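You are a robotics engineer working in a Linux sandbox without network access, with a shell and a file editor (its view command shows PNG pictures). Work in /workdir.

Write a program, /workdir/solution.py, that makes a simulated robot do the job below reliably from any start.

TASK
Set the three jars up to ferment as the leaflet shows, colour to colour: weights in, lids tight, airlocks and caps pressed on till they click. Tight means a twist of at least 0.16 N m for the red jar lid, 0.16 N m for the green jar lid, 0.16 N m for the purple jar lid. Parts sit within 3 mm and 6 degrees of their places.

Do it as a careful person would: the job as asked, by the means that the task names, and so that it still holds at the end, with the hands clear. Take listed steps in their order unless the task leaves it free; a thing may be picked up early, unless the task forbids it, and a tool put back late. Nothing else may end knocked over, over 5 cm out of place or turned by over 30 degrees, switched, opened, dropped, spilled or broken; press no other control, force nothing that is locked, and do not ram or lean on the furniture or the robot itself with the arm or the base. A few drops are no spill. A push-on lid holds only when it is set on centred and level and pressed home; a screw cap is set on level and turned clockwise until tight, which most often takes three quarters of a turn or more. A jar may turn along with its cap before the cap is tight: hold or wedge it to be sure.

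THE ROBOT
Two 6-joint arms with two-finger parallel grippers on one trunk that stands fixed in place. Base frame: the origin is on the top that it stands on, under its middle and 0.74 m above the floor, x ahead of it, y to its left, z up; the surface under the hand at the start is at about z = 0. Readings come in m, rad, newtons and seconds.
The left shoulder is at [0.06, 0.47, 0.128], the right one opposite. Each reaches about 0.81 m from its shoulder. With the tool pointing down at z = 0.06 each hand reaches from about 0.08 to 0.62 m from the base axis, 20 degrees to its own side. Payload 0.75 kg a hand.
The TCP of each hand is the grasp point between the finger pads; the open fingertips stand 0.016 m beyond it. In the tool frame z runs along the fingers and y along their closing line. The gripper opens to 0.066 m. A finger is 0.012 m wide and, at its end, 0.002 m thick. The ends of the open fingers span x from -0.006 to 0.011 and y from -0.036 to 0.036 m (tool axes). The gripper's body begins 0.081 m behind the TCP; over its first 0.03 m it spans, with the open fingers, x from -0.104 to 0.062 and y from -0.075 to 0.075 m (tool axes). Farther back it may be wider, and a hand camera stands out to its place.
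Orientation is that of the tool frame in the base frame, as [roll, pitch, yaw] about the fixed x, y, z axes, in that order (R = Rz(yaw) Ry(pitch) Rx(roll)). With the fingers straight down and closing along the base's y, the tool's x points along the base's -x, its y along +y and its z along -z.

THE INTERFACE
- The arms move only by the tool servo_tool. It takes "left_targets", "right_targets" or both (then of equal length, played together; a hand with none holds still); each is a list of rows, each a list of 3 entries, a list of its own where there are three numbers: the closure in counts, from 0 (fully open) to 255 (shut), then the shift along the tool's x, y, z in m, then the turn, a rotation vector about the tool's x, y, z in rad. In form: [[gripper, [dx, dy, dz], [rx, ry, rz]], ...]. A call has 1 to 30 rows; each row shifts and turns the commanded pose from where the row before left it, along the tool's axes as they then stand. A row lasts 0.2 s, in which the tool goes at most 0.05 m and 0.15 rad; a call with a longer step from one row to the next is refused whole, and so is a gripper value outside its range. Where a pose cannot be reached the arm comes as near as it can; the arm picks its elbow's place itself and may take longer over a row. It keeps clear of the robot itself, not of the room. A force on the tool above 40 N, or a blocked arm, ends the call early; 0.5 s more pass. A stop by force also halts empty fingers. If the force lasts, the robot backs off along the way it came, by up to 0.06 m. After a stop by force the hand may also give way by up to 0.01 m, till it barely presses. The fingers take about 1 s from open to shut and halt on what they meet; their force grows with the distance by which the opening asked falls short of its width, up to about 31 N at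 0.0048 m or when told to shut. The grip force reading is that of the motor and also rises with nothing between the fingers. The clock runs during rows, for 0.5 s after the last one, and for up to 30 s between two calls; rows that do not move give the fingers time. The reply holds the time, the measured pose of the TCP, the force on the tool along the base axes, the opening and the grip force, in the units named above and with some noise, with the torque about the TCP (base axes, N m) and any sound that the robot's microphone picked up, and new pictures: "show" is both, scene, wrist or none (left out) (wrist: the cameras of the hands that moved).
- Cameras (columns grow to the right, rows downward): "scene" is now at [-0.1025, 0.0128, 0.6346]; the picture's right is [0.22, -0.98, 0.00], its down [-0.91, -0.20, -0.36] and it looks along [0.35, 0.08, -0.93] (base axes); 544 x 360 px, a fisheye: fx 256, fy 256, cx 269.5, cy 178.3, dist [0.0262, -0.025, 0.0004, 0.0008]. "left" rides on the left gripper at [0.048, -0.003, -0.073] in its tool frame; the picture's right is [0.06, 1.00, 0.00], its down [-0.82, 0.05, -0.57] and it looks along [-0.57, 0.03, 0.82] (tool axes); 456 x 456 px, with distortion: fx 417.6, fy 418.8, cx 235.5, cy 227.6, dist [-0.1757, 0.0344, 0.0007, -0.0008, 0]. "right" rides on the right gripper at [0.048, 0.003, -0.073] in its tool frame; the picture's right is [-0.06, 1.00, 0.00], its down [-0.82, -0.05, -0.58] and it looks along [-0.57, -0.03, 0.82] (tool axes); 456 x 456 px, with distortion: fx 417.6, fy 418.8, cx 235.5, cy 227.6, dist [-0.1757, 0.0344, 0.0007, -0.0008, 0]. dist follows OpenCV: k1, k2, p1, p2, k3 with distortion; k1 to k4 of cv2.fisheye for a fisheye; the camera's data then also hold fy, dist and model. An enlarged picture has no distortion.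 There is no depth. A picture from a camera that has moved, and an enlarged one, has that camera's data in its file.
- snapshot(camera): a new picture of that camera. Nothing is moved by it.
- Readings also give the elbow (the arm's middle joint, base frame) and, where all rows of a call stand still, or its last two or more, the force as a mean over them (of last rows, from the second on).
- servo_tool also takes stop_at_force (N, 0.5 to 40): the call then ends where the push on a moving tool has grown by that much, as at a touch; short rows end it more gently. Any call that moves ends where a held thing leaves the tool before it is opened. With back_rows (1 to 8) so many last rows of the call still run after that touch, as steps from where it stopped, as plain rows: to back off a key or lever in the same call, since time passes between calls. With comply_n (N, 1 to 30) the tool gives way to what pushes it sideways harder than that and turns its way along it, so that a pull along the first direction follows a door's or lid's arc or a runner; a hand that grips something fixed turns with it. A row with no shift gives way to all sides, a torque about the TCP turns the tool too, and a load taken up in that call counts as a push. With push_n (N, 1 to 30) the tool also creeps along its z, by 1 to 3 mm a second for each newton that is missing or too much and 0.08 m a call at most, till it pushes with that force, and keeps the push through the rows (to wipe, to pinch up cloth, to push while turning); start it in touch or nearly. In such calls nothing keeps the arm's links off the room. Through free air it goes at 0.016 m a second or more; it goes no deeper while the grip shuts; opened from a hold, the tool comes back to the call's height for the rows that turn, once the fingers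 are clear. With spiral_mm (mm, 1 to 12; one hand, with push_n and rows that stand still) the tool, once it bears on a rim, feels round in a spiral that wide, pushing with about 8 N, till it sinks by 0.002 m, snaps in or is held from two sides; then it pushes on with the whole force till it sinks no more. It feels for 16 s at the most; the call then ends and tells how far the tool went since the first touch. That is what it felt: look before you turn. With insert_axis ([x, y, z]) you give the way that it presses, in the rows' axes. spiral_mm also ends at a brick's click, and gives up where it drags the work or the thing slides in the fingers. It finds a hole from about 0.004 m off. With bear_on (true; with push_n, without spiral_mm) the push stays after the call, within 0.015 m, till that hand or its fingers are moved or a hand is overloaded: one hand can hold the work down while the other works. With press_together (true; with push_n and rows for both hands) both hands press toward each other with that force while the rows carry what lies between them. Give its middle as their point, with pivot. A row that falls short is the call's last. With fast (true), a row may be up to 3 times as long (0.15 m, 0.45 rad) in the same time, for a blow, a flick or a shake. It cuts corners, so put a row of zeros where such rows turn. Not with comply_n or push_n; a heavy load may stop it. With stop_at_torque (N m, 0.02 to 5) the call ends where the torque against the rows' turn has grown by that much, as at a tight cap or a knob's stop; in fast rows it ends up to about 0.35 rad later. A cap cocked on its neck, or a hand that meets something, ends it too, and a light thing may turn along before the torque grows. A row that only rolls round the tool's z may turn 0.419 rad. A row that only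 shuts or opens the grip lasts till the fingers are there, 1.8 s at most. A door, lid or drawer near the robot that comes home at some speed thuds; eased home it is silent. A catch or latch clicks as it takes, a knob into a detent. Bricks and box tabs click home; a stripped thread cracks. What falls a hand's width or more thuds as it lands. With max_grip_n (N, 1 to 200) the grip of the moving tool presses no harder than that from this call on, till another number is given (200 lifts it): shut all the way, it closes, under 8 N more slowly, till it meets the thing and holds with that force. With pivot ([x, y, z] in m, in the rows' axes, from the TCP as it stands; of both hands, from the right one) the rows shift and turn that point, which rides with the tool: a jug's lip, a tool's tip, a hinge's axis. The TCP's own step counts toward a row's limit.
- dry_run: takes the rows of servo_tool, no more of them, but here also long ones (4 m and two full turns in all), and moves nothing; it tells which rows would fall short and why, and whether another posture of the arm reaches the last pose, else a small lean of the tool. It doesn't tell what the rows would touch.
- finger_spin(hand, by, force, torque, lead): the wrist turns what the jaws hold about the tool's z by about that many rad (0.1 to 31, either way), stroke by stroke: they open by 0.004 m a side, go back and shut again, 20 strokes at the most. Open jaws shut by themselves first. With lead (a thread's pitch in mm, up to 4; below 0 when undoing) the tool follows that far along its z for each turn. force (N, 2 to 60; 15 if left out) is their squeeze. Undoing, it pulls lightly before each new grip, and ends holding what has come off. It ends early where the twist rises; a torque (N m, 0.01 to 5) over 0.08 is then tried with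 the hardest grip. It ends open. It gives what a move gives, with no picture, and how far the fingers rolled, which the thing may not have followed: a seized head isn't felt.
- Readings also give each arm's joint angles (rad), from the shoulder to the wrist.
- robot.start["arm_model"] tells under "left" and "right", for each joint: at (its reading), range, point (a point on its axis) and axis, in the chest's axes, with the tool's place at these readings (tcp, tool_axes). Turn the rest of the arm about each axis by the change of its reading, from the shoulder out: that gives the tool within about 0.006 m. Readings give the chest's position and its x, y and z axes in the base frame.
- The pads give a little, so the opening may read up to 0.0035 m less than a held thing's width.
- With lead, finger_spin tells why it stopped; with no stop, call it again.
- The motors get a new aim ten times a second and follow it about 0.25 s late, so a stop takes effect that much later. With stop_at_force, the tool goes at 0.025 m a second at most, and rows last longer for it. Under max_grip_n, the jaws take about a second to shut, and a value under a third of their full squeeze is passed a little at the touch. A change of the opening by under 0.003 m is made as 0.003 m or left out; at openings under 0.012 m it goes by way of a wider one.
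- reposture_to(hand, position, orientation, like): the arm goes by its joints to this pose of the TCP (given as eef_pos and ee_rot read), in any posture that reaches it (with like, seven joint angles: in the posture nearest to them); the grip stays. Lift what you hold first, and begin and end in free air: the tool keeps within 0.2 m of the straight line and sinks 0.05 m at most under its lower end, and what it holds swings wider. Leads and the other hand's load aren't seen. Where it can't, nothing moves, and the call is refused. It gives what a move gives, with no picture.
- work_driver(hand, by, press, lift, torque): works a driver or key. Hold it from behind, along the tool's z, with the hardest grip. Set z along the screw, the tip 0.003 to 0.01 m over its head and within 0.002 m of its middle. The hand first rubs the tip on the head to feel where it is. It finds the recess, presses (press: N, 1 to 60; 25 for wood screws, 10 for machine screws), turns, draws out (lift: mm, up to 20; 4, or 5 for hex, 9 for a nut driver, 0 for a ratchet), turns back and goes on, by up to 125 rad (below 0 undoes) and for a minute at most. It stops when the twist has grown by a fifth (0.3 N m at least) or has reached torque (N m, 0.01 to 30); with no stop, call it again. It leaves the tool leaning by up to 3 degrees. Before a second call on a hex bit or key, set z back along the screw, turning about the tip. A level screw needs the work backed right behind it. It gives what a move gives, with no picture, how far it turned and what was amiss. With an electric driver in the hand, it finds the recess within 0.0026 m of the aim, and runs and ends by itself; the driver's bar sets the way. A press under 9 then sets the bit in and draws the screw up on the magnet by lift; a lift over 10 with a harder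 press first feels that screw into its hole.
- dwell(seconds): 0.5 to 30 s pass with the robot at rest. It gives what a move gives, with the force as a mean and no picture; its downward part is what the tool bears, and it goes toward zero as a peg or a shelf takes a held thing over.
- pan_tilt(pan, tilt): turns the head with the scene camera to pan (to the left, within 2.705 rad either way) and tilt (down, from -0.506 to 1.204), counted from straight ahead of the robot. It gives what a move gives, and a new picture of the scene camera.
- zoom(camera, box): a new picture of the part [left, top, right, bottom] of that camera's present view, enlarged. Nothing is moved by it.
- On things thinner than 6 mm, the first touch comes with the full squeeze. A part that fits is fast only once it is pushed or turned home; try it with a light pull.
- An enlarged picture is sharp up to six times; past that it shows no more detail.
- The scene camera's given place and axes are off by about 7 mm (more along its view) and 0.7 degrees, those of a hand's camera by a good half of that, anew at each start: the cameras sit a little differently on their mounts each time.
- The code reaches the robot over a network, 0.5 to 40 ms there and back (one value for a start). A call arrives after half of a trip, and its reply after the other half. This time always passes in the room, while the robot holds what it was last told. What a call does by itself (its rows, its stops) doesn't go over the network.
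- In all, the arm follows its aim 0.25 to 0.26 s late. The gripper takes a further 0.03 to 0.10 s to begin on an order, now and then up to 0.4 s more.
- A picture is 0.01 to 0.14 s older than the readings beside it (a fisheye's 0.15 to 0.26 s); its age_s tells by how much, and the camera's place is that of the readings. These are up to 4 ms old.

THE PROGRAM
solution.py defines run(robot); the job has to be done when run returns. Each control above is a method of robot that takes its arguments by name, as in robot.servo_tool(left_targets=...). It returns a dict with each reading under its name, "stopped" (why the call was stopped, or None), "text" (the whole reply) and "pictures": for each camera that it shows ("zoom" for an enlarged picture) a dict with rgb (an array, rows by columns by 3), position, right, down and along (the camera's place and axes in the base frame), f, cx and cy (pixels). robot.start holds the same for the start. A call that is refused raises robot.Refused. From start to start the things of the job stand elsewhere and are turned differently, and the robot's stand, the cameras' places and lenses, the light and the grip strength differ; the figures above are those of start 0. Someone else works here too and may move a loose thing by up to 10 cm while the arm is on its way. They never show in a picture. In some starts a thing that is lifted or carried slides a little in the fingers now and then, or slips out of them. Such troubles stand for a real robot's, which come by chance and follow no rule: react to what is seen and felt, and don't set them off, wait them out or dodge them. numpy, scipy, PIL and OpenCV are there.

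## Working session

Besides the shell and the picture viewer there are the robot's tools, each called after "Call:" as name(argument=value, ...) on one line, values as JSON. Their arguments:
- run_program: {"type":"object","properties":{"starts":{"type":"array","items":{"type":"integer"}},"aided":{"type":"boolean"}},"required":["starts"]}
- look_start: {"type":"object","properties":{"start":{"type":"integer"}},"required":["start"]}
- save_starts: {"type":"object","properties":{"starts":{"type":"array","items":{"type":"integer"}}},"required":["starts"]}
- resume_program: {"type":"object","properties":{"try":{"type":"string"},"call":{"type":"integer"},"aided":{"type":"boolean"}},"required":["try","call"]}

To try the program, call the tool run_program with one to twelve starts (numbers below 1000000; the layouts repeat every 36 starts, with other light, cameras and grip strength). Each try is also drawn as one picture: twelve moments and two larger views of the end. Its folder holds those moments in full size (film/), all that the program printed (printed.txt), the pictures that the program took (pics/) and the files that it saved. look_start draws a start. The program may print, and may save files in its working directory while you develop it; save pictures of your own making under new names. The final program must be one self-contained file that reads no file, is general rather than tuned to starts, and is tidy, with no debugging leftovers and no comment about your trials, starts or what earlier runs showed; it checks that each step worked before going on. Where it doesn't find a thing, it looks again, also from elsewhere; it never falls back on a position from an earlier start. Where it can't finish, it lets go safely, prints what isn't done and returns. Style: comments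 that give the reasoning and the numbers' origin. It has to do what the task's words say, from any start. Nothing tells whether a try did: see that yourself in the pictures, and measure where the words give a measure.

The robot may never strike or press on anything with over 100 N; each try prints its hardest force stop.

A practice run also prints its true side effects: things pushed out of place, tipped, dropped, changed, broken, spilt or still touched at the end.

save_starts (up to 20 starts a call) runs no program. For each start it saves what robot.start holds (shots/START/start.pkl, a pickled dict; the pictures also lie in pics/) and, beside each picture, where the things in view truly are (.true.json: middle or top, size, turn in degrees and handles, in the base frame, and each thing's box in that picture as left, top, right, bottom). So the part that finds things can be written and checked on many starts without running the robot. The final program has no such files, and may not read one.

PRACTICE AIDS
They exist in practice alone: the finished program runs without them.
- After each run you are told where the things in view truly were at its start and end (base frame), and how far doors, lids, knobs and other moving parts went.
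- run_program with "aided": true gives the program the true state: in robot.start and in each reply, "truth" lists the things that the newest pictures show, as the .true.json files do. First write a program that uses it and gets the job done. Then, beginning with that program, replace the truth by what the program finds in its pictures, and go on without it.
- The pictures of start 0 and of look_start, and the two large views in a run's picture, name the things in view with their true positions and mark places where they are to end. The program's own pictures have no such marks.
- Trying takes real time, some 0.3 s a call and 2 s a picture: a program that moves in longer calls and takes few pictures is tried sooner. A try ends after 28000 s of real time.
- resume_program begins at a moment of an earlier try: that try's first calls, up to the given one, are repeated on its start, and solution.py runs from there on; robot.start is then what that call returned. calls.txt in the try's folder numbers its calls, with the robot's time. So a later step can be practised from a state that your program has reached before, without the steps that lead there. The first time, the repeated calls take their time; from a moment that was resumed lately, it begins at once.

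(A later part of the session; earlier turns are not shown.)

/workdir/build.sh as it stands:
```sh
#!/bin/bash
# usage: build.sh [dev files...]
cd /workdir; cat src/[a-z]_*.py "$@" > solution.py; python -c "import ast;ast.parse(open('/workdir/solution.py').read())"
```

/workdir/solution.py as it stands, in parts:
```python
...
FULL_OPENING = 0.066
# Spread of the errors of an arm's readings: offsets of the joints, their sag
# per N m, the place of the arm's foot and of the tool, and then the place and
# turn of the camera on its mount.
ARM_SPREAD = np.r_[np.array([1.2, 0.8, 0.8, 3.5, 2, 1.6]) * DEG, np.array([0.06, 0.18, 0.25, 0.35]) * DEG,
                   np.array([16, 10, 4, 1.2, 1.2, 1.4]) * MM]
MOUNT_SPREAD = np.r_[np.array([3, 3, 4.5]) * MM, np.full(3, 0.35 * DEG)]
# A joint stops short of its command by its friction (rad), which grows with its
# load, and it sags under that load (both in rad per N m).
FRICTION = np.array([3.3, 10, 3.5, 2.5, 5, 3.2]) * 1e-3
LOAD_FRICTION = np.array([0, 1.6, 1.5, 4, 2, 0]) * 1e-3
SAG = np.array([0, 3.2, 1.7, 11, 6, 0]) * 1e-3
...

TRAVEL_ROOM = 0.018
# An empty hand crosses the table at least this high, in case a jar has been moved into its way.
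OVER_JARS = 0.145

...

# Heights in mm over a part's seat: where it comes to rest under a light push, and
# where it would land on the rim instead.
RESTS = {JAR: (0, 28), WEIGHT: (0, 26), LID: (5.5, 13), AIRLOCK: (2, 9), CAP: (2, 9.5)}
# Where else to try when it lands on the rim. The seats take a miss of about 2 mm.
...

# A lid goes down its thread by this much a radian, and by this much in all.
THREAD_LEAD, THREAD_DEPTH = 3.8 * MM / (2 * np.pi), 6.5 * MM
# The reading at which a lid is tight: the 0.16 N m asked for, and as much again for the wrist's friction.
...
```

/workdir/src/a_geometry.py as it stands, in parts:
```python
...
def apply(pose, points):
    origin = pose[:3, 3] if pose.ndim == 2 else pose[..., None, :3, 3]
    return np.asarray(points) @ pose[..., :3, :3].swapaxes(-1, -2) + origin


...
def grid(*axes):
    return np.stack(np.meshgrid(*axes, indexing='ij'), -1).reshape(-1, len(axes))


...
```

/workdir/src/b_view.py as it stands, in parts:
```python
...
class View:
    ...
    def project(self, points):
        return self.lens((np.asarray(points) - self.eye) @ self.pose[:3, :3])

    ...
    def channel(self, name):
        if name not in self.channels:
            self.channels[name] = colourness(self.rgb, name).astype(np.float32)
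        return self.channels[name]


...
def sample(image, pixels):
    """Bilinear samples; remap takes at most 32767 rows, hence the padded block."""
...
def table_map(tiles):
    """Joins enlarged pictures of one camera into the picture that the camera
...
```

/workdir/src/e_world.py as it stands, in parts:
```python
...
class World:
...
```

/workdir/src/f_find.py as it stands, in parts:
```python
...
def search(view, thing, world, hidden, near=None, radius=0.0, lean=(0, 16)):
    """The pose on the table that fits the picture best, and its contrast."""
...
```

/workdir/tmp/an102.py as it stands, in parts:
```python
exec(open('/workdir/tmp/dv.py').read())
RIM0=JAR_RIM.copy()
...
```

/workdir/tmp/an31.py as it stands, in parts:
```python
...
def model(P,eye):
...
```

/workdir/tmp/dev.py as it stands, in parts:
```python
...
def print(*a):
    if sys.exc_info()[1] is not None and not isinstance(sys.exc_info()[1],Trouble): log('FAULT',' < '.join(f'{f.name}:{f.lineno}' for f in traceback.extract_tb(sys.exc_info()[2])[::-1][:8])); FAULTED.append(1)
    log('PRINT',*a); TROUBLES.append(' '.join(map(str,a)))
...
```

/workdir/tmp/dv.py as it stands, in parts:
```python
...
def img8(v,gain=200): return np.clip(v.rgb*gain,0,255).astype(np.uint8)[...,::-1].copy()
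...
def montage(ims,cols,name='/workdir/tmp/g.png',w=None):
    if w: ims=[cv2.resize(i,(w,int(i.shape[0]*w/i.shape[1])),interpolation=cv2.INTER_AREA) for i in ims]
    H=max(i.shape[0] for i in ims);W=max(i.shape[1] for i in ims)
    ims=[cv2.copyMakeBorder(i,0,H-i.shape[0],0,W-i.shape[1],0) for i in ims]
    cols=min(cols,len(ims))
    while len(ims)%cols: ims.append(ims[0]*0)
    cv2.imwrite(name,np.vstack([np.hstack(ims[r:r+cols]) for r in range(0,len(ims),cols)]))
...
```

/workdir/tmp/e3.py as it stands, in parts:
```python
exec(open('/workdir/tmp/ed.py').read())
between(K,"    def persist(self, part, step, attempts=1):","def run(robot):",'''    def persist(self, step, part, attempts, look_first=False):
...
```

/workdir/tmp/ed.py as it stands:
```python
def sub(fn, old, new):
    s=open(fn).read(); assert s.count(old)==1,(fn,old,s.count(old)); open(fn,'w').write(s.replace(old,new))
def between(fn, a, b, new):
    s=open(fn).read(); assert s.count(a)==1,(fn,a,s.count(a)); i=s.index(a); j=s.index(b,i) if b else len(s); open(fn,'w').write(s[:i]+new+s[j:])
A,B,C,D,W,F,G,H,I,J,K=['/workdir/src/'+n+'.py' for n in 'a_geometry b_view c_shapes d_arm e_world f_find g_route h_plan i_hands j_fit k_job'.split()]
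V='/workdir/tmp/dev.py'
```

```bash
cd /workdir; cat > tmp/e1.py <<'E'
exec(open('/workdir/tmp/ed.py').read())
s=open(A).read()
open(A,'w').write('''"""Sets three jars up to ferment, in the leaflet's order: jars into the rack,
weights, lids, airlocks, caps.

The head's camera maps the table. The arms' readings are degrees off, so each arm
is first calibrated on the rack. Then every part is looked at again with the
hand's camera, gripped, checked in the fingers, carried over its place and fitted
by feel: a lid until it holds the twist, an airlock or a cap until it clicks. A
last look confirms it. After any trouble the hands are freed, the table is mapped
anew and the step is tried again.

The robot's figures come from its description and its arm model. The things'
sizes and colours are measured in pictures of them; their places are always found.
"""
'''+s)
sub(D,'''# Spread of the errors of an arm's readings: offsets of the joints, their sag
# per N m, the place of the arm's foot and of the tool, and then the place and
# turn of the camera on its mount.
''','''# Spread of the errors of an arm's readings, which add up to the 2 to 6 degrees of the
# robot's description: offsets of the joints, their sag per N m, the place of the arm's
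# foot and of the tool. Then the camera's place and turn on its mount, likewise.
''')
sub(D,'''# A joint stops short of its command by its friction (rad), which grows with its
# load, and it sags under that load (both in rad per N m).
''','''# A joint stops short of its command by its friction (rad), which grows with its
# load, and it sags under that load (both in rad per N m). The figures are command
# less reading for this type of arm; each arm learns the rest as it moves.
''')
sub(J,'''# A lid goes down its thread by this much a radian, and by this much in all.
''','''# A lid goes down its thread by 3.8 mm a turn, and by 6.5 mm in all.
''')
sub(J,'''# Heights in mm over a part's seat: where it comes to rest under a light push, and
# where it would land on the rim instead.
''','''# Heights in mm over a part's seat, from the parts' sizes: where it comes to rest
# under a light push, and where it would land on the rim instead.
''')
sub(G,'''TRAVEL_ROOM = 0.018
# An empty hand crosses the table at least this high, in case a jar has been moved into its way.
''','''# Room on the way, for a soft arm that trails its command by about a centimetre.
TRAVEL_ROOM = 0.018
# An empty hand crosses the table over the jars' height (0.11 m), in case one has been moved into its way.
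''')
E
python tmp/e1.py; ./build.sh; head -30 solution.py; cp -r src old/src_final1; cp solution.py old/solution_final1.py; md5sum solution.py
```

```text
"""Sets three jars up to ferment, in the leaflet's order: jars into the rack,
weights, lids, airlocks, caps.

The head's camera maps the table. The arms' readings are degrees off, so each arm
is first calibrated on the rack. Then every part is looked at again with the
hand's camera, gripped, checked in the fingers, carried over its place and fitted
by feel: a lid until it holds the twist, an airlock or a cap until it clicks. A
last look confirms it. After any trouble the hands are freed, the table is mapped
anew and the step is tried again.

The robot's figures come from its description and its arm model. The things'
sizes and colours are measured in pictures of them; their places are always found.
"""
import contextlib
import copy
import itertools
from collections import namedtuple
from functools import partial

import cv2
import numpy as np
from scipy.spatial.transform import Rotation

MM = 0.001
DEG = np.pi / 180
AXES = EX, EY, EZ = np.eye(3)


class Trouble(Exception):
    """A step did not go as planned; the caller looks again and retries."""
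9b528943eb432a549f9ed60abfa5d500  solution.py
```

Call:
run_program(starts=[1008,1009,1010,1013,1014,1015,1017,1019,1021,1022])

```text
start 1008: the program ran to its end; ended at 1417 s after 827 calls; force stops 0; side effects: none; picture: runs/044_start1008/film.png
truly, at the start (base frame, m): jar of peppers middle [0.309, 0.291, 0.055], turned 26.0 degrees; glass weight middle [0.252, 0.182, 0.012], turned -99.0 degrees; jar of pickles middle [0.411, 0.35, 0.055], turned -133.0 degrees; glass weight middle [0.234, 0.044, 0.012], turned -102.0 degrees; jar of beets middle [0.457, 0.485, 0.055], turned 123.0 degrees; glass weight middle [0.319, 0.51, 0.012], turned 31.0 degrees; red jar lid middle [0.105, -0.304, 0.011], turned -19.0 degrees; red airlock middle [0.451, -0.184, 0.016], turned -143.0 degrees; red airlock cap middle [0.235, -0.022, 0.007], turned -22.0 degrees; green jar lid middle [0.472, 0.051, 0.011], turned 15.0 degrees; green airlock middle [0.192, -0.163, 0.016], turned 24.0 degrees; green airlock cap middle [0.358, -0.406, 0.007], turned -166.0 degrees; purple jar lid middle [0.357, -0.201, 0.011], turned -168.0 degrees; purple airlock middle [0.414, -0.051, 0.016], turned -90.0 degrees; purple airlock cap middle [0.199, -0.294, 0.007], turned 49.0 degrees; airlock block middle [0.489, -0.296, 0.011], turned -80.0 degrees
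truly, at the end (base frame, m): jar of peppers middle [0.35, 0.155, 0.065], turned -1.0 degrees; jar of pickles middle [0.349, 0.05, 0.065], turned 180.0 degrees; jar of beets middle [0.35, -0.056, 0.065], turned 90.0 degrees; red jar lid middle [0.35, 0.155, 0.118], turned 71.0 degrees; red airlock middle [0.35, 0.155, 0.16], turned -160.0 degrees; red airlock cap middle [0.35, 0.155, 0.198], turned -13.0 degrees; green jar lid middle [0.349, 0.05, 0.118], turned 9.0 degrees; green airlock middle [0.349, 0.05, 0.16], turned -157.0 degrees; green airlock cap middle [0.349, 0.05, 0.198], turned -29.0 degrees; purple jar lid middle [0.35, -0.056, 0.118], turned 75.0 degrees; purple airlock middle [0.35, -0.056, 0.16], turned 135.0 degrees; purple airlock cap middle [0.35, -0.056, 0.198], turned 148.0 degrees
All three jars are set up.

start 1009: the program ran to its end; ended at 1368 s after 847 calls; force stops 0; side effects: none; picture: runs/044_start1009/film.png
truly, at the start (base frame, m): jar of peppers middle [0.166, 0.276, 0.055], turned 74.0 degrees; glass weight middle [0.415, 0.29, 0.012], turned -61.0 degrees; jar of pickles middle [0.588, 0.464, 0.055], turned -120.0 degrees; glass weight middle [0.499, 0.219, 0.012], turned 159.0 degrees; jar of beets middle [0.164, 0.179, 0.055], turned 157.0 degrees; glass weight middle [0.199, 0.42, 0.012], turned 88.0 degrees; red jar lid middle [0.506, -0.324, 0.011], turned -66.0 degrees; red airlock middle [0.224, -0.194, 0.016], turned -71.0 degrees; red airlock cap middle [0.435, 0.169, 0.007], turned 15.0 degrees; green jar lid middle [0.475, 0.094, 0.011], turned 69.0 degrees; green airlock middle [0.217, -0.063, 0.016], turned 38.0 degrees; green airlock cap middle [0.45, 0.016, 0.007], turned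 158.0 degrees; purple jar lid middle [0.437, -0.064, 0.011], turned 83.0 degrees; purple airlock middle [0.182, -0.324, 0.016], turned -126.0 degrees; purple airlock cap middle [0.135, -0.322, 0.007], turned -98.0 degrees; airlock block middle [0.42, -0.225, 0.011], turned -90.0 degrees
truly, at the end (base frame, m): jar of peppers middle [0.35, 0.205, 0.065], turned -2.0 degrees; jar of pickles middle [0.35, 0.1, 0.065], turned -180.0 degrees; jar of beets middle [0.35, -0.005, 0.065], turned -1.0 degrees; red jar lid middle [0.35, 0.205, 0.118], turned -15.0 degrees; red airlock middle [0.35, 0.205, 0.16], turned 52.0 degrees; red airlock cap middle [0.35, 0.205, 0.198], turned -135.0 degrees; green jar lid middle [0.35, 0.1, 0.118], turned -141.0 degrees; green airlock middle [0.35, 0.1, 0.16], turned -163.0 degrees; green airlock cap middle [0.35, 0.1, 0.198], turned 98.0 degrees; purple jar lid middle [0.35, -0.005, 0.118], turned -108.0 degrees; purple airlock middle [0.35, -0.005, 0.16], turned -173.0 degrees; purple airlock cap middle [0.35, -0.005, 0.198], turned 13.0 degrees
red lid: the red lid is not where it was
All three jars are set up.

start 1010: the program ran to its end; ended at 1523 s after 956 calls; force stops 1, the hardest at 40 N; side effects: none; picture: runs/044_start1010/film.png
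truly, at the start (base frame, m): jar of peppers middle [0.204, 0.117, 0.055], turned 88.0 degrees; glass weight middle [0.252, 0.421, 0.012], turned 146.0 degrees; jar of pickles middle [0.558, 0.225, 0.055], turned -81.0 degrees; glass weight middle [0.102, 0.203, 0.012], turned -18.0 degrees; jar of beets middle [0.185, -0.022, 0.055], turned -88.0 degrees; glass weight middle [0.431, 0.142, 0.012], turned 71.0 degrees; red jar lid middle [0.462, -0.269, 0.011], turned 94.0 degrees; red airlock middle [0.349, -0.59, 0.016], turned 70.0 degrees; red airlock cap middle [0.301, -0.341, 0.007], turned -15.0 degrees; green jar lid middle [0.179, -0.101, 0.011], turned -14.0 degrees; green airlock middle [0.398, -0.292, 0.016], turned -101.0 degrees; green airlock cap middle [0.196, -0.258, 0.007], turned 132.0 degrees; purple jar lid middle [0.179, -0.565, 0.011], turned 175.0 degrees; purple airlock middle [0.474, -0.381, 0.016], turned 85.0 degrees; purple airlock cap middle [0.163, -0.179, 0.007], turned 169.0 degrees; airlock block middle [0.42, -0.425, 0.011], turned -90.0 degrees
truly, at the end (base frame, m): jar of peppers middle [0.35, 0.005, 0.065], turned -1.0 degrees; glass weight middle [0.351, 0.007, 0.106], turned -157.0 degrees; jar of pickles middle [0.35, -0.1, 0.065], turned -91.0 degrees; glass weight middle [0.348, -0.1, 0.106], turned -84.0 degrees; jar of beets middle [0.35, -0.205, 0.065], turned 179.0 degrees; red jar lid middle [0.35, 0.005, 0.118], turned -25.0 degrees; red airlock middle [0.35, 0.005, 0.16], turned -171.0 degrees; red airlock cap middle [0.35, 0.005, 0.198], turned -74.0 degrees; green jar lid middle [0.35, -0.1, 0.118], turned 126.0 degrees; green airlock middle [0.35, -0.1, 0.16], turned 151.0 degrees; green airlock cap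 middle [0.35, -0.1, 0.198], turned -148.0 degrees; purple jar lid middle [0.35, -0.205, 0.118], turned 84.0 degrees; purple airlock middle [0.35, -0.205, 0.16], turned -43.0 degrees; purple airlock cap middle [0.35, -0.205, 0.198], turned 140.0 degrees; airlock block middle [0.42, -0.425, 0.011], turned -90.0 degrees
All three jars are set up.

start 1013: the program ran to its end; ended at 1437 s after 922 calls; force stops 0; side effects: none; picture: runs/044_start1013/film.png
truly, at the start (base frame, m): jar of peppers middle [0.282, 0.361, 0.055], turned 8.0 degrees; glass weight middle [0.166, 0.122, 0.012], turned -128.0 degrees; jar of pickles middle [0.4, 0.227, 0.055], turned 39.0 degrees; glass weight middle [0.529, 0.312, 0.012], turned 82.0 degrees; jar of beets middle [0.372, 0.33, 0.055], turned -170.0 degrees; glass weight middle [0.245, 0.146, 0.012], turned 78.0 degrees; red jar lid middle [0.568, -0.296, 0.011], turned 58.0 degrees; red airlock middle [0.467, 0.002, 0.016], turned 39.0 degrees; red airlock cap middle [0.237, -0.026, 0.007], turned 85.0 degrees; green jar lid middle [0.17, -0.142, 0.011], turned -74.0 degrees; green airlock middle [0.388, -0.489, 0.016], turned 173.0 degrees; green airlock cap middle [0.272, -0.519, 0.007], turned -124.0 degrees; purple jar lid middle [0.161, -0.257, 0.011], turned 109.0 degrees; purple airlock middle [0.512, -0.429, 0.016], turned 18.0 degrees; purple airlock cap middle [0.466, -0.099, 0.007], turned 150.0 degrees; airlock block middle [0.42, -0.325, 0.011], turned -90.0 degrees
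truly, at the end (base frame, m): jar of peppers middle [0.35, 0.105, 0.065], turned -92.0 degrees; jar of pickles middle [0.35, 0.0, 0.065], turned -1.0 degrees; jar of beets middle [0.35, -0.105, 0.065], turned -90.0 degrees; red jar lid middle [0.35, 0.105, 0.118], turned 66.0 degrees; red airlock middle [0.35, 0.105, 0.16], turned 96.0 degrees; red airlock cap middle [0.35, 0.105, 0.198], turned 71.0 degrees; green jar lid middle [0.35, 0.0, 0.118], turned 173.0 degrees; green airlock middle [0.35, 0.0, 0.16], turned -177.0 degrees; green airlock cap middle [0.35, 0.0, 0.198], turned -151.0 degrees; purple jar lid middle [0.35, -0.105, 0.118], turned -90.0 degrees; purple airlock middle [0.35, -0.105, 0.16], turned -48.0 degrees; purple airlock cap middle [0.35, -0.105, 0.198], turned 81.0 degrees; airlock block middle [0.42, -0.325, 0.011], turned -90.0 degrees
All three jars are set up.

start 1014: the program ran to its end; ended at 1525 s after 938 calls; force stops 1, the hardest at 40 N; side effects: none; picture: runs/044_start1014/film.png
truly, at the start (base frame, m): jar of peppers middle [0.427, 0.52, 0.055], turned -122.0 degrees; glass weight middle [0.17, 0.165, 0.012], turned 157.0 degrees; jar of pickles middle [0.231, 0.52, 0.055], turned -173.0 degrees; glass weight middle [0.258, 0.248, 0.012], turned 31.0 degrees; jar of beets middle [0.471, 0.17, 0.055], turned 109.0 degrees; glass weight middle [0.051, 0.281, 0.012], turned 101.0 degrees; red jar lid middle [0.149, -0.251, 0.011], turned -27.0 degrees; red airlock middle [0.218, 0.034, 0.016], turned 60.0 degrees; red airlock cap middle [0.248, -0.29, 0.007], turned -91.0 degrees; green jar lid middle [0.313, -0.098, 0.011], turned 89.0 degrees; green airlock middle [0.209, -0.344,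 0.016], turned 21.0 degrees; green airlock cap middle [0.513, -0.218, 0.007], turned 3.0 degrees; purple jar lid middle [0.121, -0.028, 0.011], turned 133.0 degrees; purple airlock middle [0.467, -0.331, 0.016], turned 95.0 degrees; purple airlock cap middle [0.232, 0.088, 0.007], turned 66.0 degrees; airlock block middle [0.397, -0.247, 0.011], turned -78.0 degrees
truly, at the end (base frame, m): jar of peppers middle [0.35, 0.205, 0.065], turned 179.0 degrees; jar of pickles middle [0.35, 0.1, 0.065], turned 90.0 degrees; jar of beets middle [0.35, -0.005, 0.065], turned 89.0 degrees; red jar lid middle [0.35, 0.205, 0.118], turned -101.0 degrees; red airlock middle [0.35, 0.205, 0.16], turned 42.0 degrees; red airlock cap middle [0.35, 0.205, 0.198], turned 20.0 degrees; green jar lid middle [0.35, 0.1, 0.118], turned 124.0 degrees; green airlock middle [0.35, 0.1, 0.16], turned -140.0 degrees; green airlock cap middle [0.35, 0.1, 0.198], turned -46.0 degrees; purple jar lid middle [0.35, -0.005, 0.118], turned 91.0 degrees; purple airlock middle [0.35, -0.005, 0.16], turned -69.0 degrees; purple airlock cap middle [0.35, -0.005, 0.198], turned 75.0 degrees
All three jars are set up.

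start 1015: the program ran to its end; ended at 1510 s after 919 calls; force stops 0; side effects: none; picture: runs/044_start1015/film.png
truly, at the start (base frame, m): jar of peppers middle [0.471, 0.407, 0.055], turned 165.0 degrees; glass weight middle [0.362, 0.412, 0.012], turned 138.0 degrees; jar of pickles middle [0.411, 0.591, 0.055], turned 21.0 degrees; glass weight middle [0.463, 0.147, 0.012], turned -89.0 degrees; jar of beets middle [0.242, 0.554, 0.055], turned -141.0 degrees; glass weight middle [0.223, 0.285, 0.012], turned -112.0 degrees; red jar lid middle [0.168, -0.184, 0.011], turned -106.0 degrees; red airlock middle [0.288, -0.024, 0.016], turned -18.0 degrees; red airlock cap middle [0.168, -0.362, 0.007], turned 139.0 degrees; green jar lid middle [0.392, -0.393, 0.011], turned 59.0 degrees; green airlock middle [0.159, -0.283, 0.016], turned -25.0 degrees; green airlock cap middle [0.303, -0.252, 0.007], turned 150.0 degrees; purple jar lid middle [0.212, 0.089, 0.011], turned -132.0 degrees; purple airlock middle [0.497, 0.017, 0.016], turned -91.0 degrees; purple airlock cap middle [0.43, -0.056, 0.007], turned 71.0 degrees; airlock block middle [0.42, -0.225, 0.011], turned -90.0 degrees
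truly, at the end (base frame, m): jar of peppers middle [0.35, 0.205, 0.065], turned 90.0 degrees; jar of pickles middle [0.349, 0.1, 0.065], turned -90.0 degrees; jar of beets middle [0.35, -0.005, 0.065], turned 89.0 degrees; red jar lid middle [0.35, 0.205, 0.118], turned 138.0 degrees; red airlock middle [0.35, 0.205, 0.16], turned 16.0 degrees; red airlock cap middle [0.35, 0.205, 0.198], turned 120.0 degrees; green jar lid middle [0.349, 0.1, 0.118], turned -45.0 degrees; green airlock middle [0.349, 0.1, 0.16], turned -139.0 degrees; green airlock cap middle [0.349, 0.1, 0.198], turned -94.0 degrees; purple jar lid middle [0.35, -0.005, 0.118], turned 89.0 degrees; purple airlock middle [0.35, -0.005, 0.16], turned 168.0 degrees; purple airlock cap middle [0.35, -0.005, 0.198], turned 10.0 degrees
red airlock: the red airlock needs another hold
All three jars are set up.

start 1017: the program ran to its end; ended at 1485 s after 889 calls; force stops 2, the hardest at 40 N; side effects: none; picture: runs/044_start1017/film.png
truly, at the start (base frame, m): jar of peppers middle [0.428, 0.522, 0.055], turned 81.0 degrees; glass weight middle [0.304, 0.403, 0.012], turned 58.0 degrees; jar of pickles middle [0.086, 0.168, 0.055], turned 174.0 degrees; glass weight middle [0.19, -0.013, 0.012], turned 151.0 degrees; jar of beets middle [0.427, 0.383, 0.055], turned 116.0 degrees; glass weight middle [0.304, 0.273, 0.012], turned -167.0 degrees; red jar lid middle [0.238, -0.122, 0.011], turned -125.0 degrees; red airlock middle [0.387, -0.467, 0.016], turned 31.0 degrees; red airlock cap middle [0.265, -0.262, 0.007], turned -93.0 degrees; green jar lid middle [0.471, -0.057, 0.011], turned 106.0 degrees; green airlock middle [0.248, -0.408, 0.016], turned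 -92.0 degrees; green airlock cap middle [0.05, -0.229, 0.007], turned -46.0 degrees; purple jar lid middle [0.225, -0.476, 0.011], turned 56.0 degrees; purple airlock middle [0.285, -0.02, 0.016], turned 86.0 degrees; purple airlock cap middle [0.151, -0.104, 0.007], turned -172.0 degrees; airlock block middle [0.42, -0.325, 0.011], turned -90.0 degrees
truly, at the end (base frame, m): jar of peppers middle [0.35, 0.105, 0.065], turned 0.0 degrees; glass weight middle [0.351, 0.105, 0.106], turned 38.0 degrees; jar of pickles middle [0.349, 0.0, 0.065], turned 90.0 degrees; jar of beets middle [0.35, -0.105, 0.065], turned -1.0 degrees; glass weight middle [0.351, 0.001, 0.106], turned -108.0 degrees; red jar lid middle [0.35, 0.105, 0.118], turned 79.0 degrees; red airlock middle [0.35, 0.105, 0.16], turned -142.0 degrees; red airlock cap middle [0.35, 0.105, 0.198], turned 24.0 degrees; green jar lid middle [0.349, 0.0, 0.118], turned -65.0 degrees; green airlock middle [0.349, 0.0, 0.16], turned 85.0 degrees; green airlock cap middle [0.349, 0.0, 0.198], turned -166.0 degrees; purple jar lid middle [0.35, -0.105, 0.118], turned -31.0 degrees; purple airlock middle [0.35, -0.105, 0.16], turned -80.0 degrees; purple airlock cap middle [0.35, -0.105, 0.198], turned 87.0 degrees; airlock block middle [0.42, -0.325, 0.011], turned -90.0 degrees
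red airlock: the red airlock did not click
All three jars are set up.

start 1019: the program ran to its end; ended at 1576 s after 955 calls; force stops 0; side effects: none; picture: runs/044_start1019/film.png
truly, at the start (base frame, m): jar of peppers middle [0.436, 0.261, 0.055], turned -72.0 degrees; glass weight middle [0.253, 0.205, 0.012], turned -129.0 degrees; jar of pickles middle [0.189, 0.371, 0.055], turned -161.0 degrees; glass weight middle [0.085, 0.064, 0.012], turned 159.0 degrees; jar of beets middle [0.307, 0.365, 0.055], turned 144.0 degrees; glass weight middle [0.619, 0.279, 0.012], turned -95.0 degrees; red jar lid middle [0.292, -0.307, 0.011], turned -149.0 degrees; red airlock middle [0.255, -0.187, 0.016], turned -175.0 degrees; red airlock cap middle [0.227, -0.037, 0.007], turned 152.0 degrees; green jar lid middle [0.487, 0.034, 0.011], turned -172.0 degrees; green airlock middle [0.471, -0.151, 0.016], turned -83.0 degrees; green airlock cap middle [0.474, -0.052, 0.007], turned -140.0 degrees; purple jar lid middle [0.122, -0.202, 0.011], turned -113.0 degrees; purple airlock middle [0.384, -0.4, 0.016], turned -153.0 degrees; purple airlock cap middle [0.481, -0.11, 0.007], turned 82.0 degrees; airlock block middle [0.461, -0.278, 0.011], turned -107.0 degrees
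truly, at the end (base frame, m): jar of peppers middle [0.35, 0.105, 0.065], turned 180.0 degrees; jar of pickles middle [0.35, 0.0, 0.065], turned 89.0 degrees; jar of beets middle [0.35, -0.105, 0.065], turned 178.0 degrees; red jar lid middle [0.35, 0.105, 0.118], turned 121.0 degrees; red airlock middle [0.35, 0.105, 0.16], turned 165.0 degrees; red airlock cap middle [0.35, 0.105, 0.198], turned 132.0 degrees; green jar lid middle [0.35, 0.0, 0.118], turned 106.0 degrees; green airlock middle [0.35, 0.0, 0.16], turned -168.0 degrees; green airlock cap middle [0.35, 0.0, 0.198], turned 170.0 degrees; purple jar lid middle [0.35, -0.105, 0.118], turned 22.0 degrees; purple airlock middle [0.35, -0.105, 0.16], turned 42.0 degrees; purple airlock cap middle [0.35, -0.105, 0.198], turned 43.0 degrees
All three jars are set up.

start 1021: the program ran to its end; ended at 1468 s after 834 calls; force stops 0; side effects: none; picture: runs/044_start1021/film.png
truly, at the start (base frame, m): jar of peppers middle [0.102, 0.137, 0.055], turned 115.0 degrees; glass weight middle [0.455, 0.369, 0.012], turned 112.0 degrees; jar of pickles middle [0.371, 0.474, 0.055], turned 78.0 degrees; glass weight middle [0.239, 0.305, 0.012], turned 43.0 degrees; jar of beets middle [0.467, 0.23, 0.055], turned 118.0 degrees; glass weight middle [0.475, 0.565, 0.012], turned 42.0 degrees; red jar lid middle [0.287, -0.285, 0.011], turned -55.0 degrees; red airlock middle [0.224, 0.164, 0.016], turned 24.0 degrees; red airlock cap middle [0.217, 0.221, 0.007], turned -55.0 degrees; green jar lid middle [0.258, -0.164, 0.011], turned 95.0 degrees; green airlock middle [0.432, -0.073, 0.016], turned -135.0 degrees; green airlock cap middle [0.158, -0.012, 0.007], turned -118.0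 degrees; purple jar lid middle [0.175, -0.088, 0.011], turned 2.0 degrees; purple airlock middle [0.445, 0.13, 0.016], turned 123.0 degrees; purple airlock cap middle [0.106, -0.14, 0.007], turned -11.0 degrees; airlock block middle [0.42, -0.225, 0.011], turned -90.0 degrees
truly, at the end (base frame, m): jar of peppers middle [0.35, 0.205, 0.065], turned 89.0 degrees; jar of pickles middle [0.35, 0.1, 0.065], turned 0.0 degrees; jar of beets middle [0.35, -0.005, 0.065], turned 0.0 degrees; red jar lid middle [0.35, 0.205, 0.118], turned -18.0 degrees; red airlock middle [0.35, 0.205, 0.16], turned 54.0 degrees; red airlock cap middle [0.35, 0.205, 0.198], turned 26.0 degrees; green jar lid middle [0.35, 0.1, 0.118], turned 63.0 degrees; green airlock middle [0.35, 0.1, 0.16], turned 170.0 degrees; green airlock cap middle [0.35, 0.1, 0.198], turned -45.0 degrees; purple jar lid middle [0.35, -0.005, 0.118], turned -98.0 degrees; purple airlock middle [0.35, -0.005, 0.16], turned 106.0 degrees; purple airlock cap middle [0.35, -0.005, 0.198], turned -130.0 degrees
All three jars are set up.

start 1022: the program ran to its end; ended at 1366 s after 828 calls; force stops 0; side effects: none; picture: runs/044_start1022/film.png
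truly, at the start (base frame, m): jar of peppers middle [0.171, 0.065, 0.055], turned -3.0 degrees; glass weight middle [0.428, 0.072, 0.012], turned 10.0 degrees; jar of pickles middle [0.552, 0.387, 0.055], turned -95.0 degrees; glass weight middle [0.418, 0.26, 0.012], turned -151.0 degrees; jar of beets middle [0.313, 0.256, 0.055], turned 143.0 degrees; glass weight middle [0.177, 0.322, 0.012], turned -168.0 degrees; red jar lid middle [0.157, -0.324, 0.011], turned 60.0 degrees; red airlock middle [0.277, -0.468, 0.016], turned -132.0 degrees; red airlock cap middle [0.25, 0.047, 0.007], turned 94.0 degrees; green jar lid middle [0.216, -0.113, 0.011], turned -167.0 degrees; green airlock middle [0.448, -0.181, 0.016], turned 141.0 degrees; green airlock cap middle [0.297, -0.211, 0.007], turned -105.0 degrees; purple jar lid middle [0.32, -0.321, 0.011], turned -77.0 degrees; purple airlock middle [0.498, -0.304, 0.016], turned -14.0 degrees; purple airlock cap middle [0.235, -0.247, 0.007], turned 82.0 degrees; leaflet middle [0.632, 0.106, 0.133], turned -82.0 degrees
truly, at the end (base frame, m): jar of peppers middle [0.35, 0.105, 0.065], turned -1.0 degrees; jar of pickles middle [0.351, 0.0, 0.065], turned -180.0 degrees; jar of beets middle [0.35, -0.105, 0.065], turned -1.0 degrees; red jar lid middle [0.35, 0.105, 0.118], turned -153.0 degrees; red airlock middle [0.35, 0.105, 0.16], turned -141.0 degrees; red airlock cap middle [0.35, 0.105, 0.198], turned 81.0 degrees; green jar lid middle [0.351, 0.0, 0.118], turned -137.0 degrees; green airlock middle [0.351, 0.0, 0.16], turned -175.0 degrees; green airlock cap middle [0.351, 0.0, 0.198], turned -176.0 degrees; purple jar lid middle [0.35, -0.105, 0.118], turned 162.0 degrees; purple airlock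 middle [0.35, -0.105, 0.16], turned -51.0 degrees; purple airlock cap middle [0.35, -0.105, 0.198], turned 11.0 degrees; airlock block middle [0.42, -0.325, 0.011], turned -90.0 degrees
All three jars are set up.
```

```bash
cd /workdir; ls runs/044_start1008 runs/044_start1008/film; ls runs/044_start1008/pics | tail -5; ls runs/044_start1008/pics | grep -c png; cat runs/044_start1017/printed.txt
```

```text
runs/044_start1008:
calls.txt
film
film.png
pics
printed.txt
solution.py

runs/044_start1008/film:
00_0s.png
01_54s.png
02_97s.png
03_160s.png
04_243s.png
05_344s.png
06_483s.png
07_670s.png
08_874s.png
09_1090s.png
10_1275s.png
11_1417s.png
868_right.png
879_right.json
879_right.png
882_right.json
882_right.png
276
red airlock: the red airlock did not click
All three jars are set up.
```

View /workdir/runs/044_start1017/film.png

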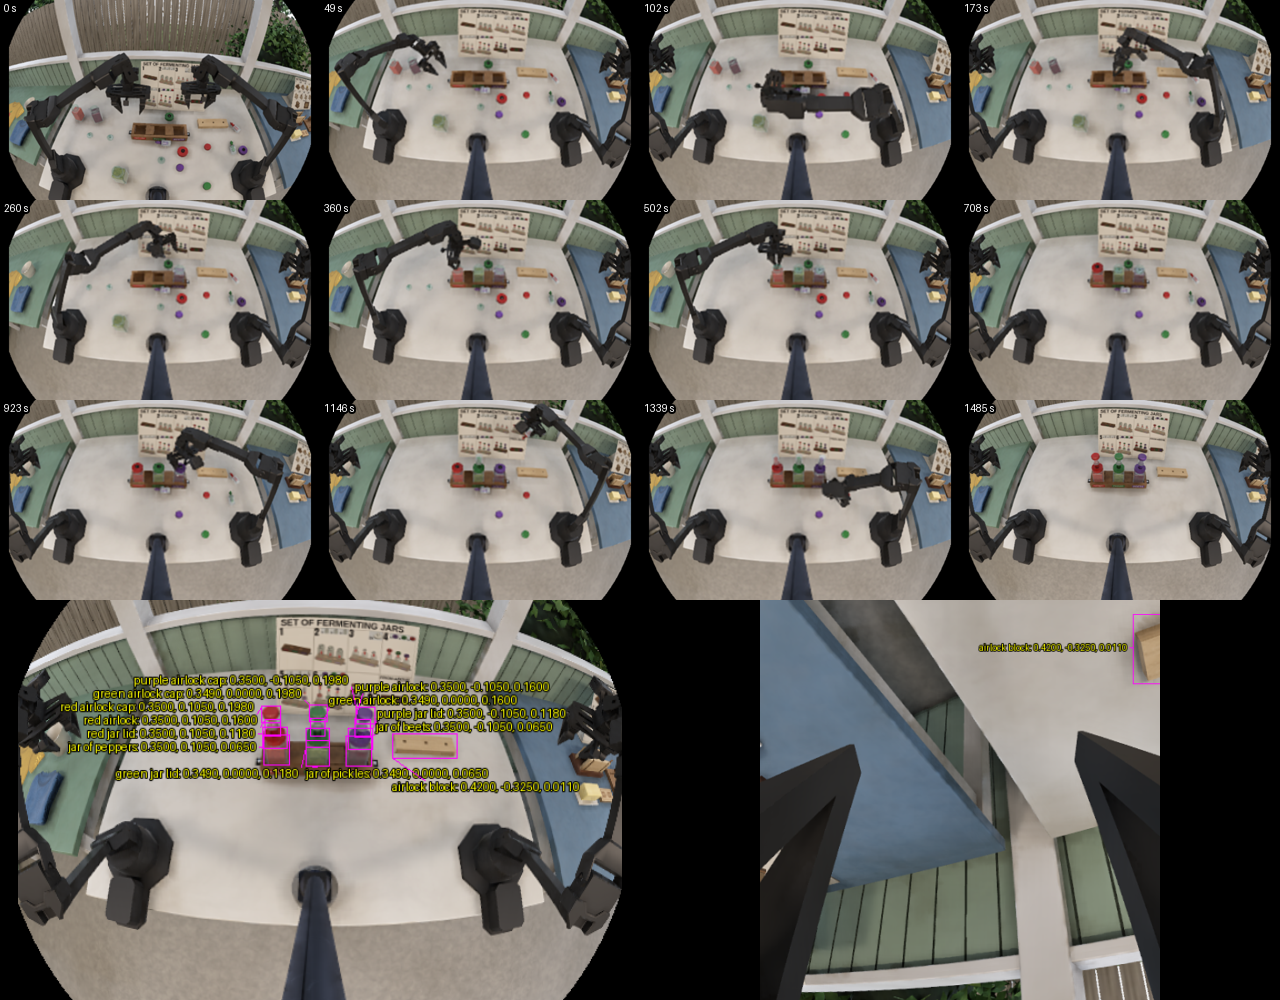

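```bash
cd /workdir; ls runs/044_start1008/pics | sed 's/[0-9]*_//' | sort | uniq -c; cat > tmp/an103.py <<'E'
exec(open('/workdir/tmp/dv.py').read())
ims=[]
def pic(fn):
    p=json.load(open(fn)); p['rgb']=np.array(Image.open(fn[:-4]+'png').convert('RGB')); return p
for d in sorted(glob.glob(f'/workdir/runs/{sys.argv[1]}_*')):
    fs=sorted(glob.glob(d+'/pics/*zoom*.json'),key=lambda f:int(f.split('/')[-1].split('_')[0]))
    w=World(); v0=table_map([pic(f) for f in fs[:8]]); pose,_=search(v0,w.rack,w,v0.hidden,np.array([0.3,0]),0.25)
    c=v0.project(apply(pose,(0,0,0.09))).astype(int); row=[]
    for k in range(7,len(fs)//8):
        v=table_map([pic(f) for f in fs[8*k:8*k+8]]); 
        red=sample(v.channel('red'),v.project(apply(pose,grid([-0.018,0.018],[0.09,0.12],[0.122])))).min()
        if red>0.45 and row: break
        row=[img8(v)[c[1]-75:c[1]+55,c[0]-220:c[0]+220].copy()]
        if k>=7: break
    im=cv2.resize(row[0],None,fx=1.5,fy=1.5,interpolation=cv2.INTER_CUBIC); cv2.putText(im,d[-9:],(3,14),0,0.5,(255,0,0)); ims.append(im)
montage(ims,2)
E
python tmp/an103.py 044
```

```text
     67 left.json
     67 left.png
     79 right.json
     79 right.png
      2 scene.json
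      2 scene.png
    128 zoom.json
    128 zoom.png
```

View /workdir/tmp/g.png

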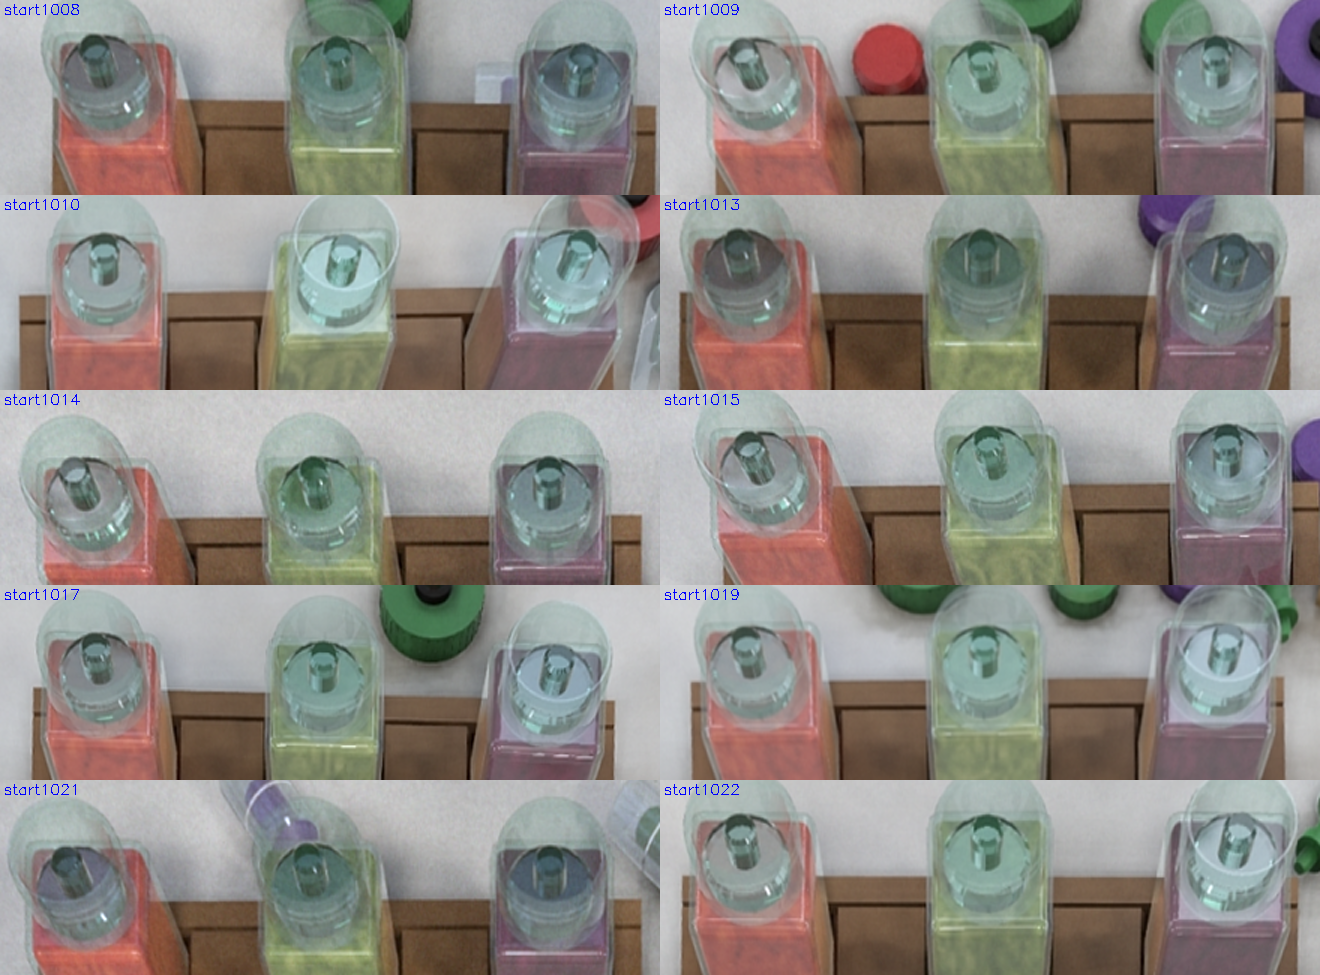

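```bash
cd /workdir && md5sum solution.py old/solution_final1.py && python3 -c "import ast;ast.parse(open('solution.py').read());print('parses')" && wc -l solution.py && grep -nE "open\(|pickle|np\.load|imread|imwrite|truth" solution.py | head; ls -dt */ | head -12
```

```text
9b528943eb432a549f9ed60abfa5d500  solution.py
9b528943eb432a549f9ed60abfa5d500  old/solution_final1.py
parses
2275 solution.py
277:    if name == 'pickles':
753:        self.channel = {JAR: {'green': 'pickles', 'purple': 'beets'}.get(colour, colour), WEIGHT: 'glass'}.get(kind, colour)
823:CONTRAST = {'red': 0.15, 'green': 0.15, 'purple': 0.15, 'pickles': 0.09, 'beets': 0.045, 'glass': 0.05,
tmp/
runs/
old/
src/
shots/
pics/
start0/
```

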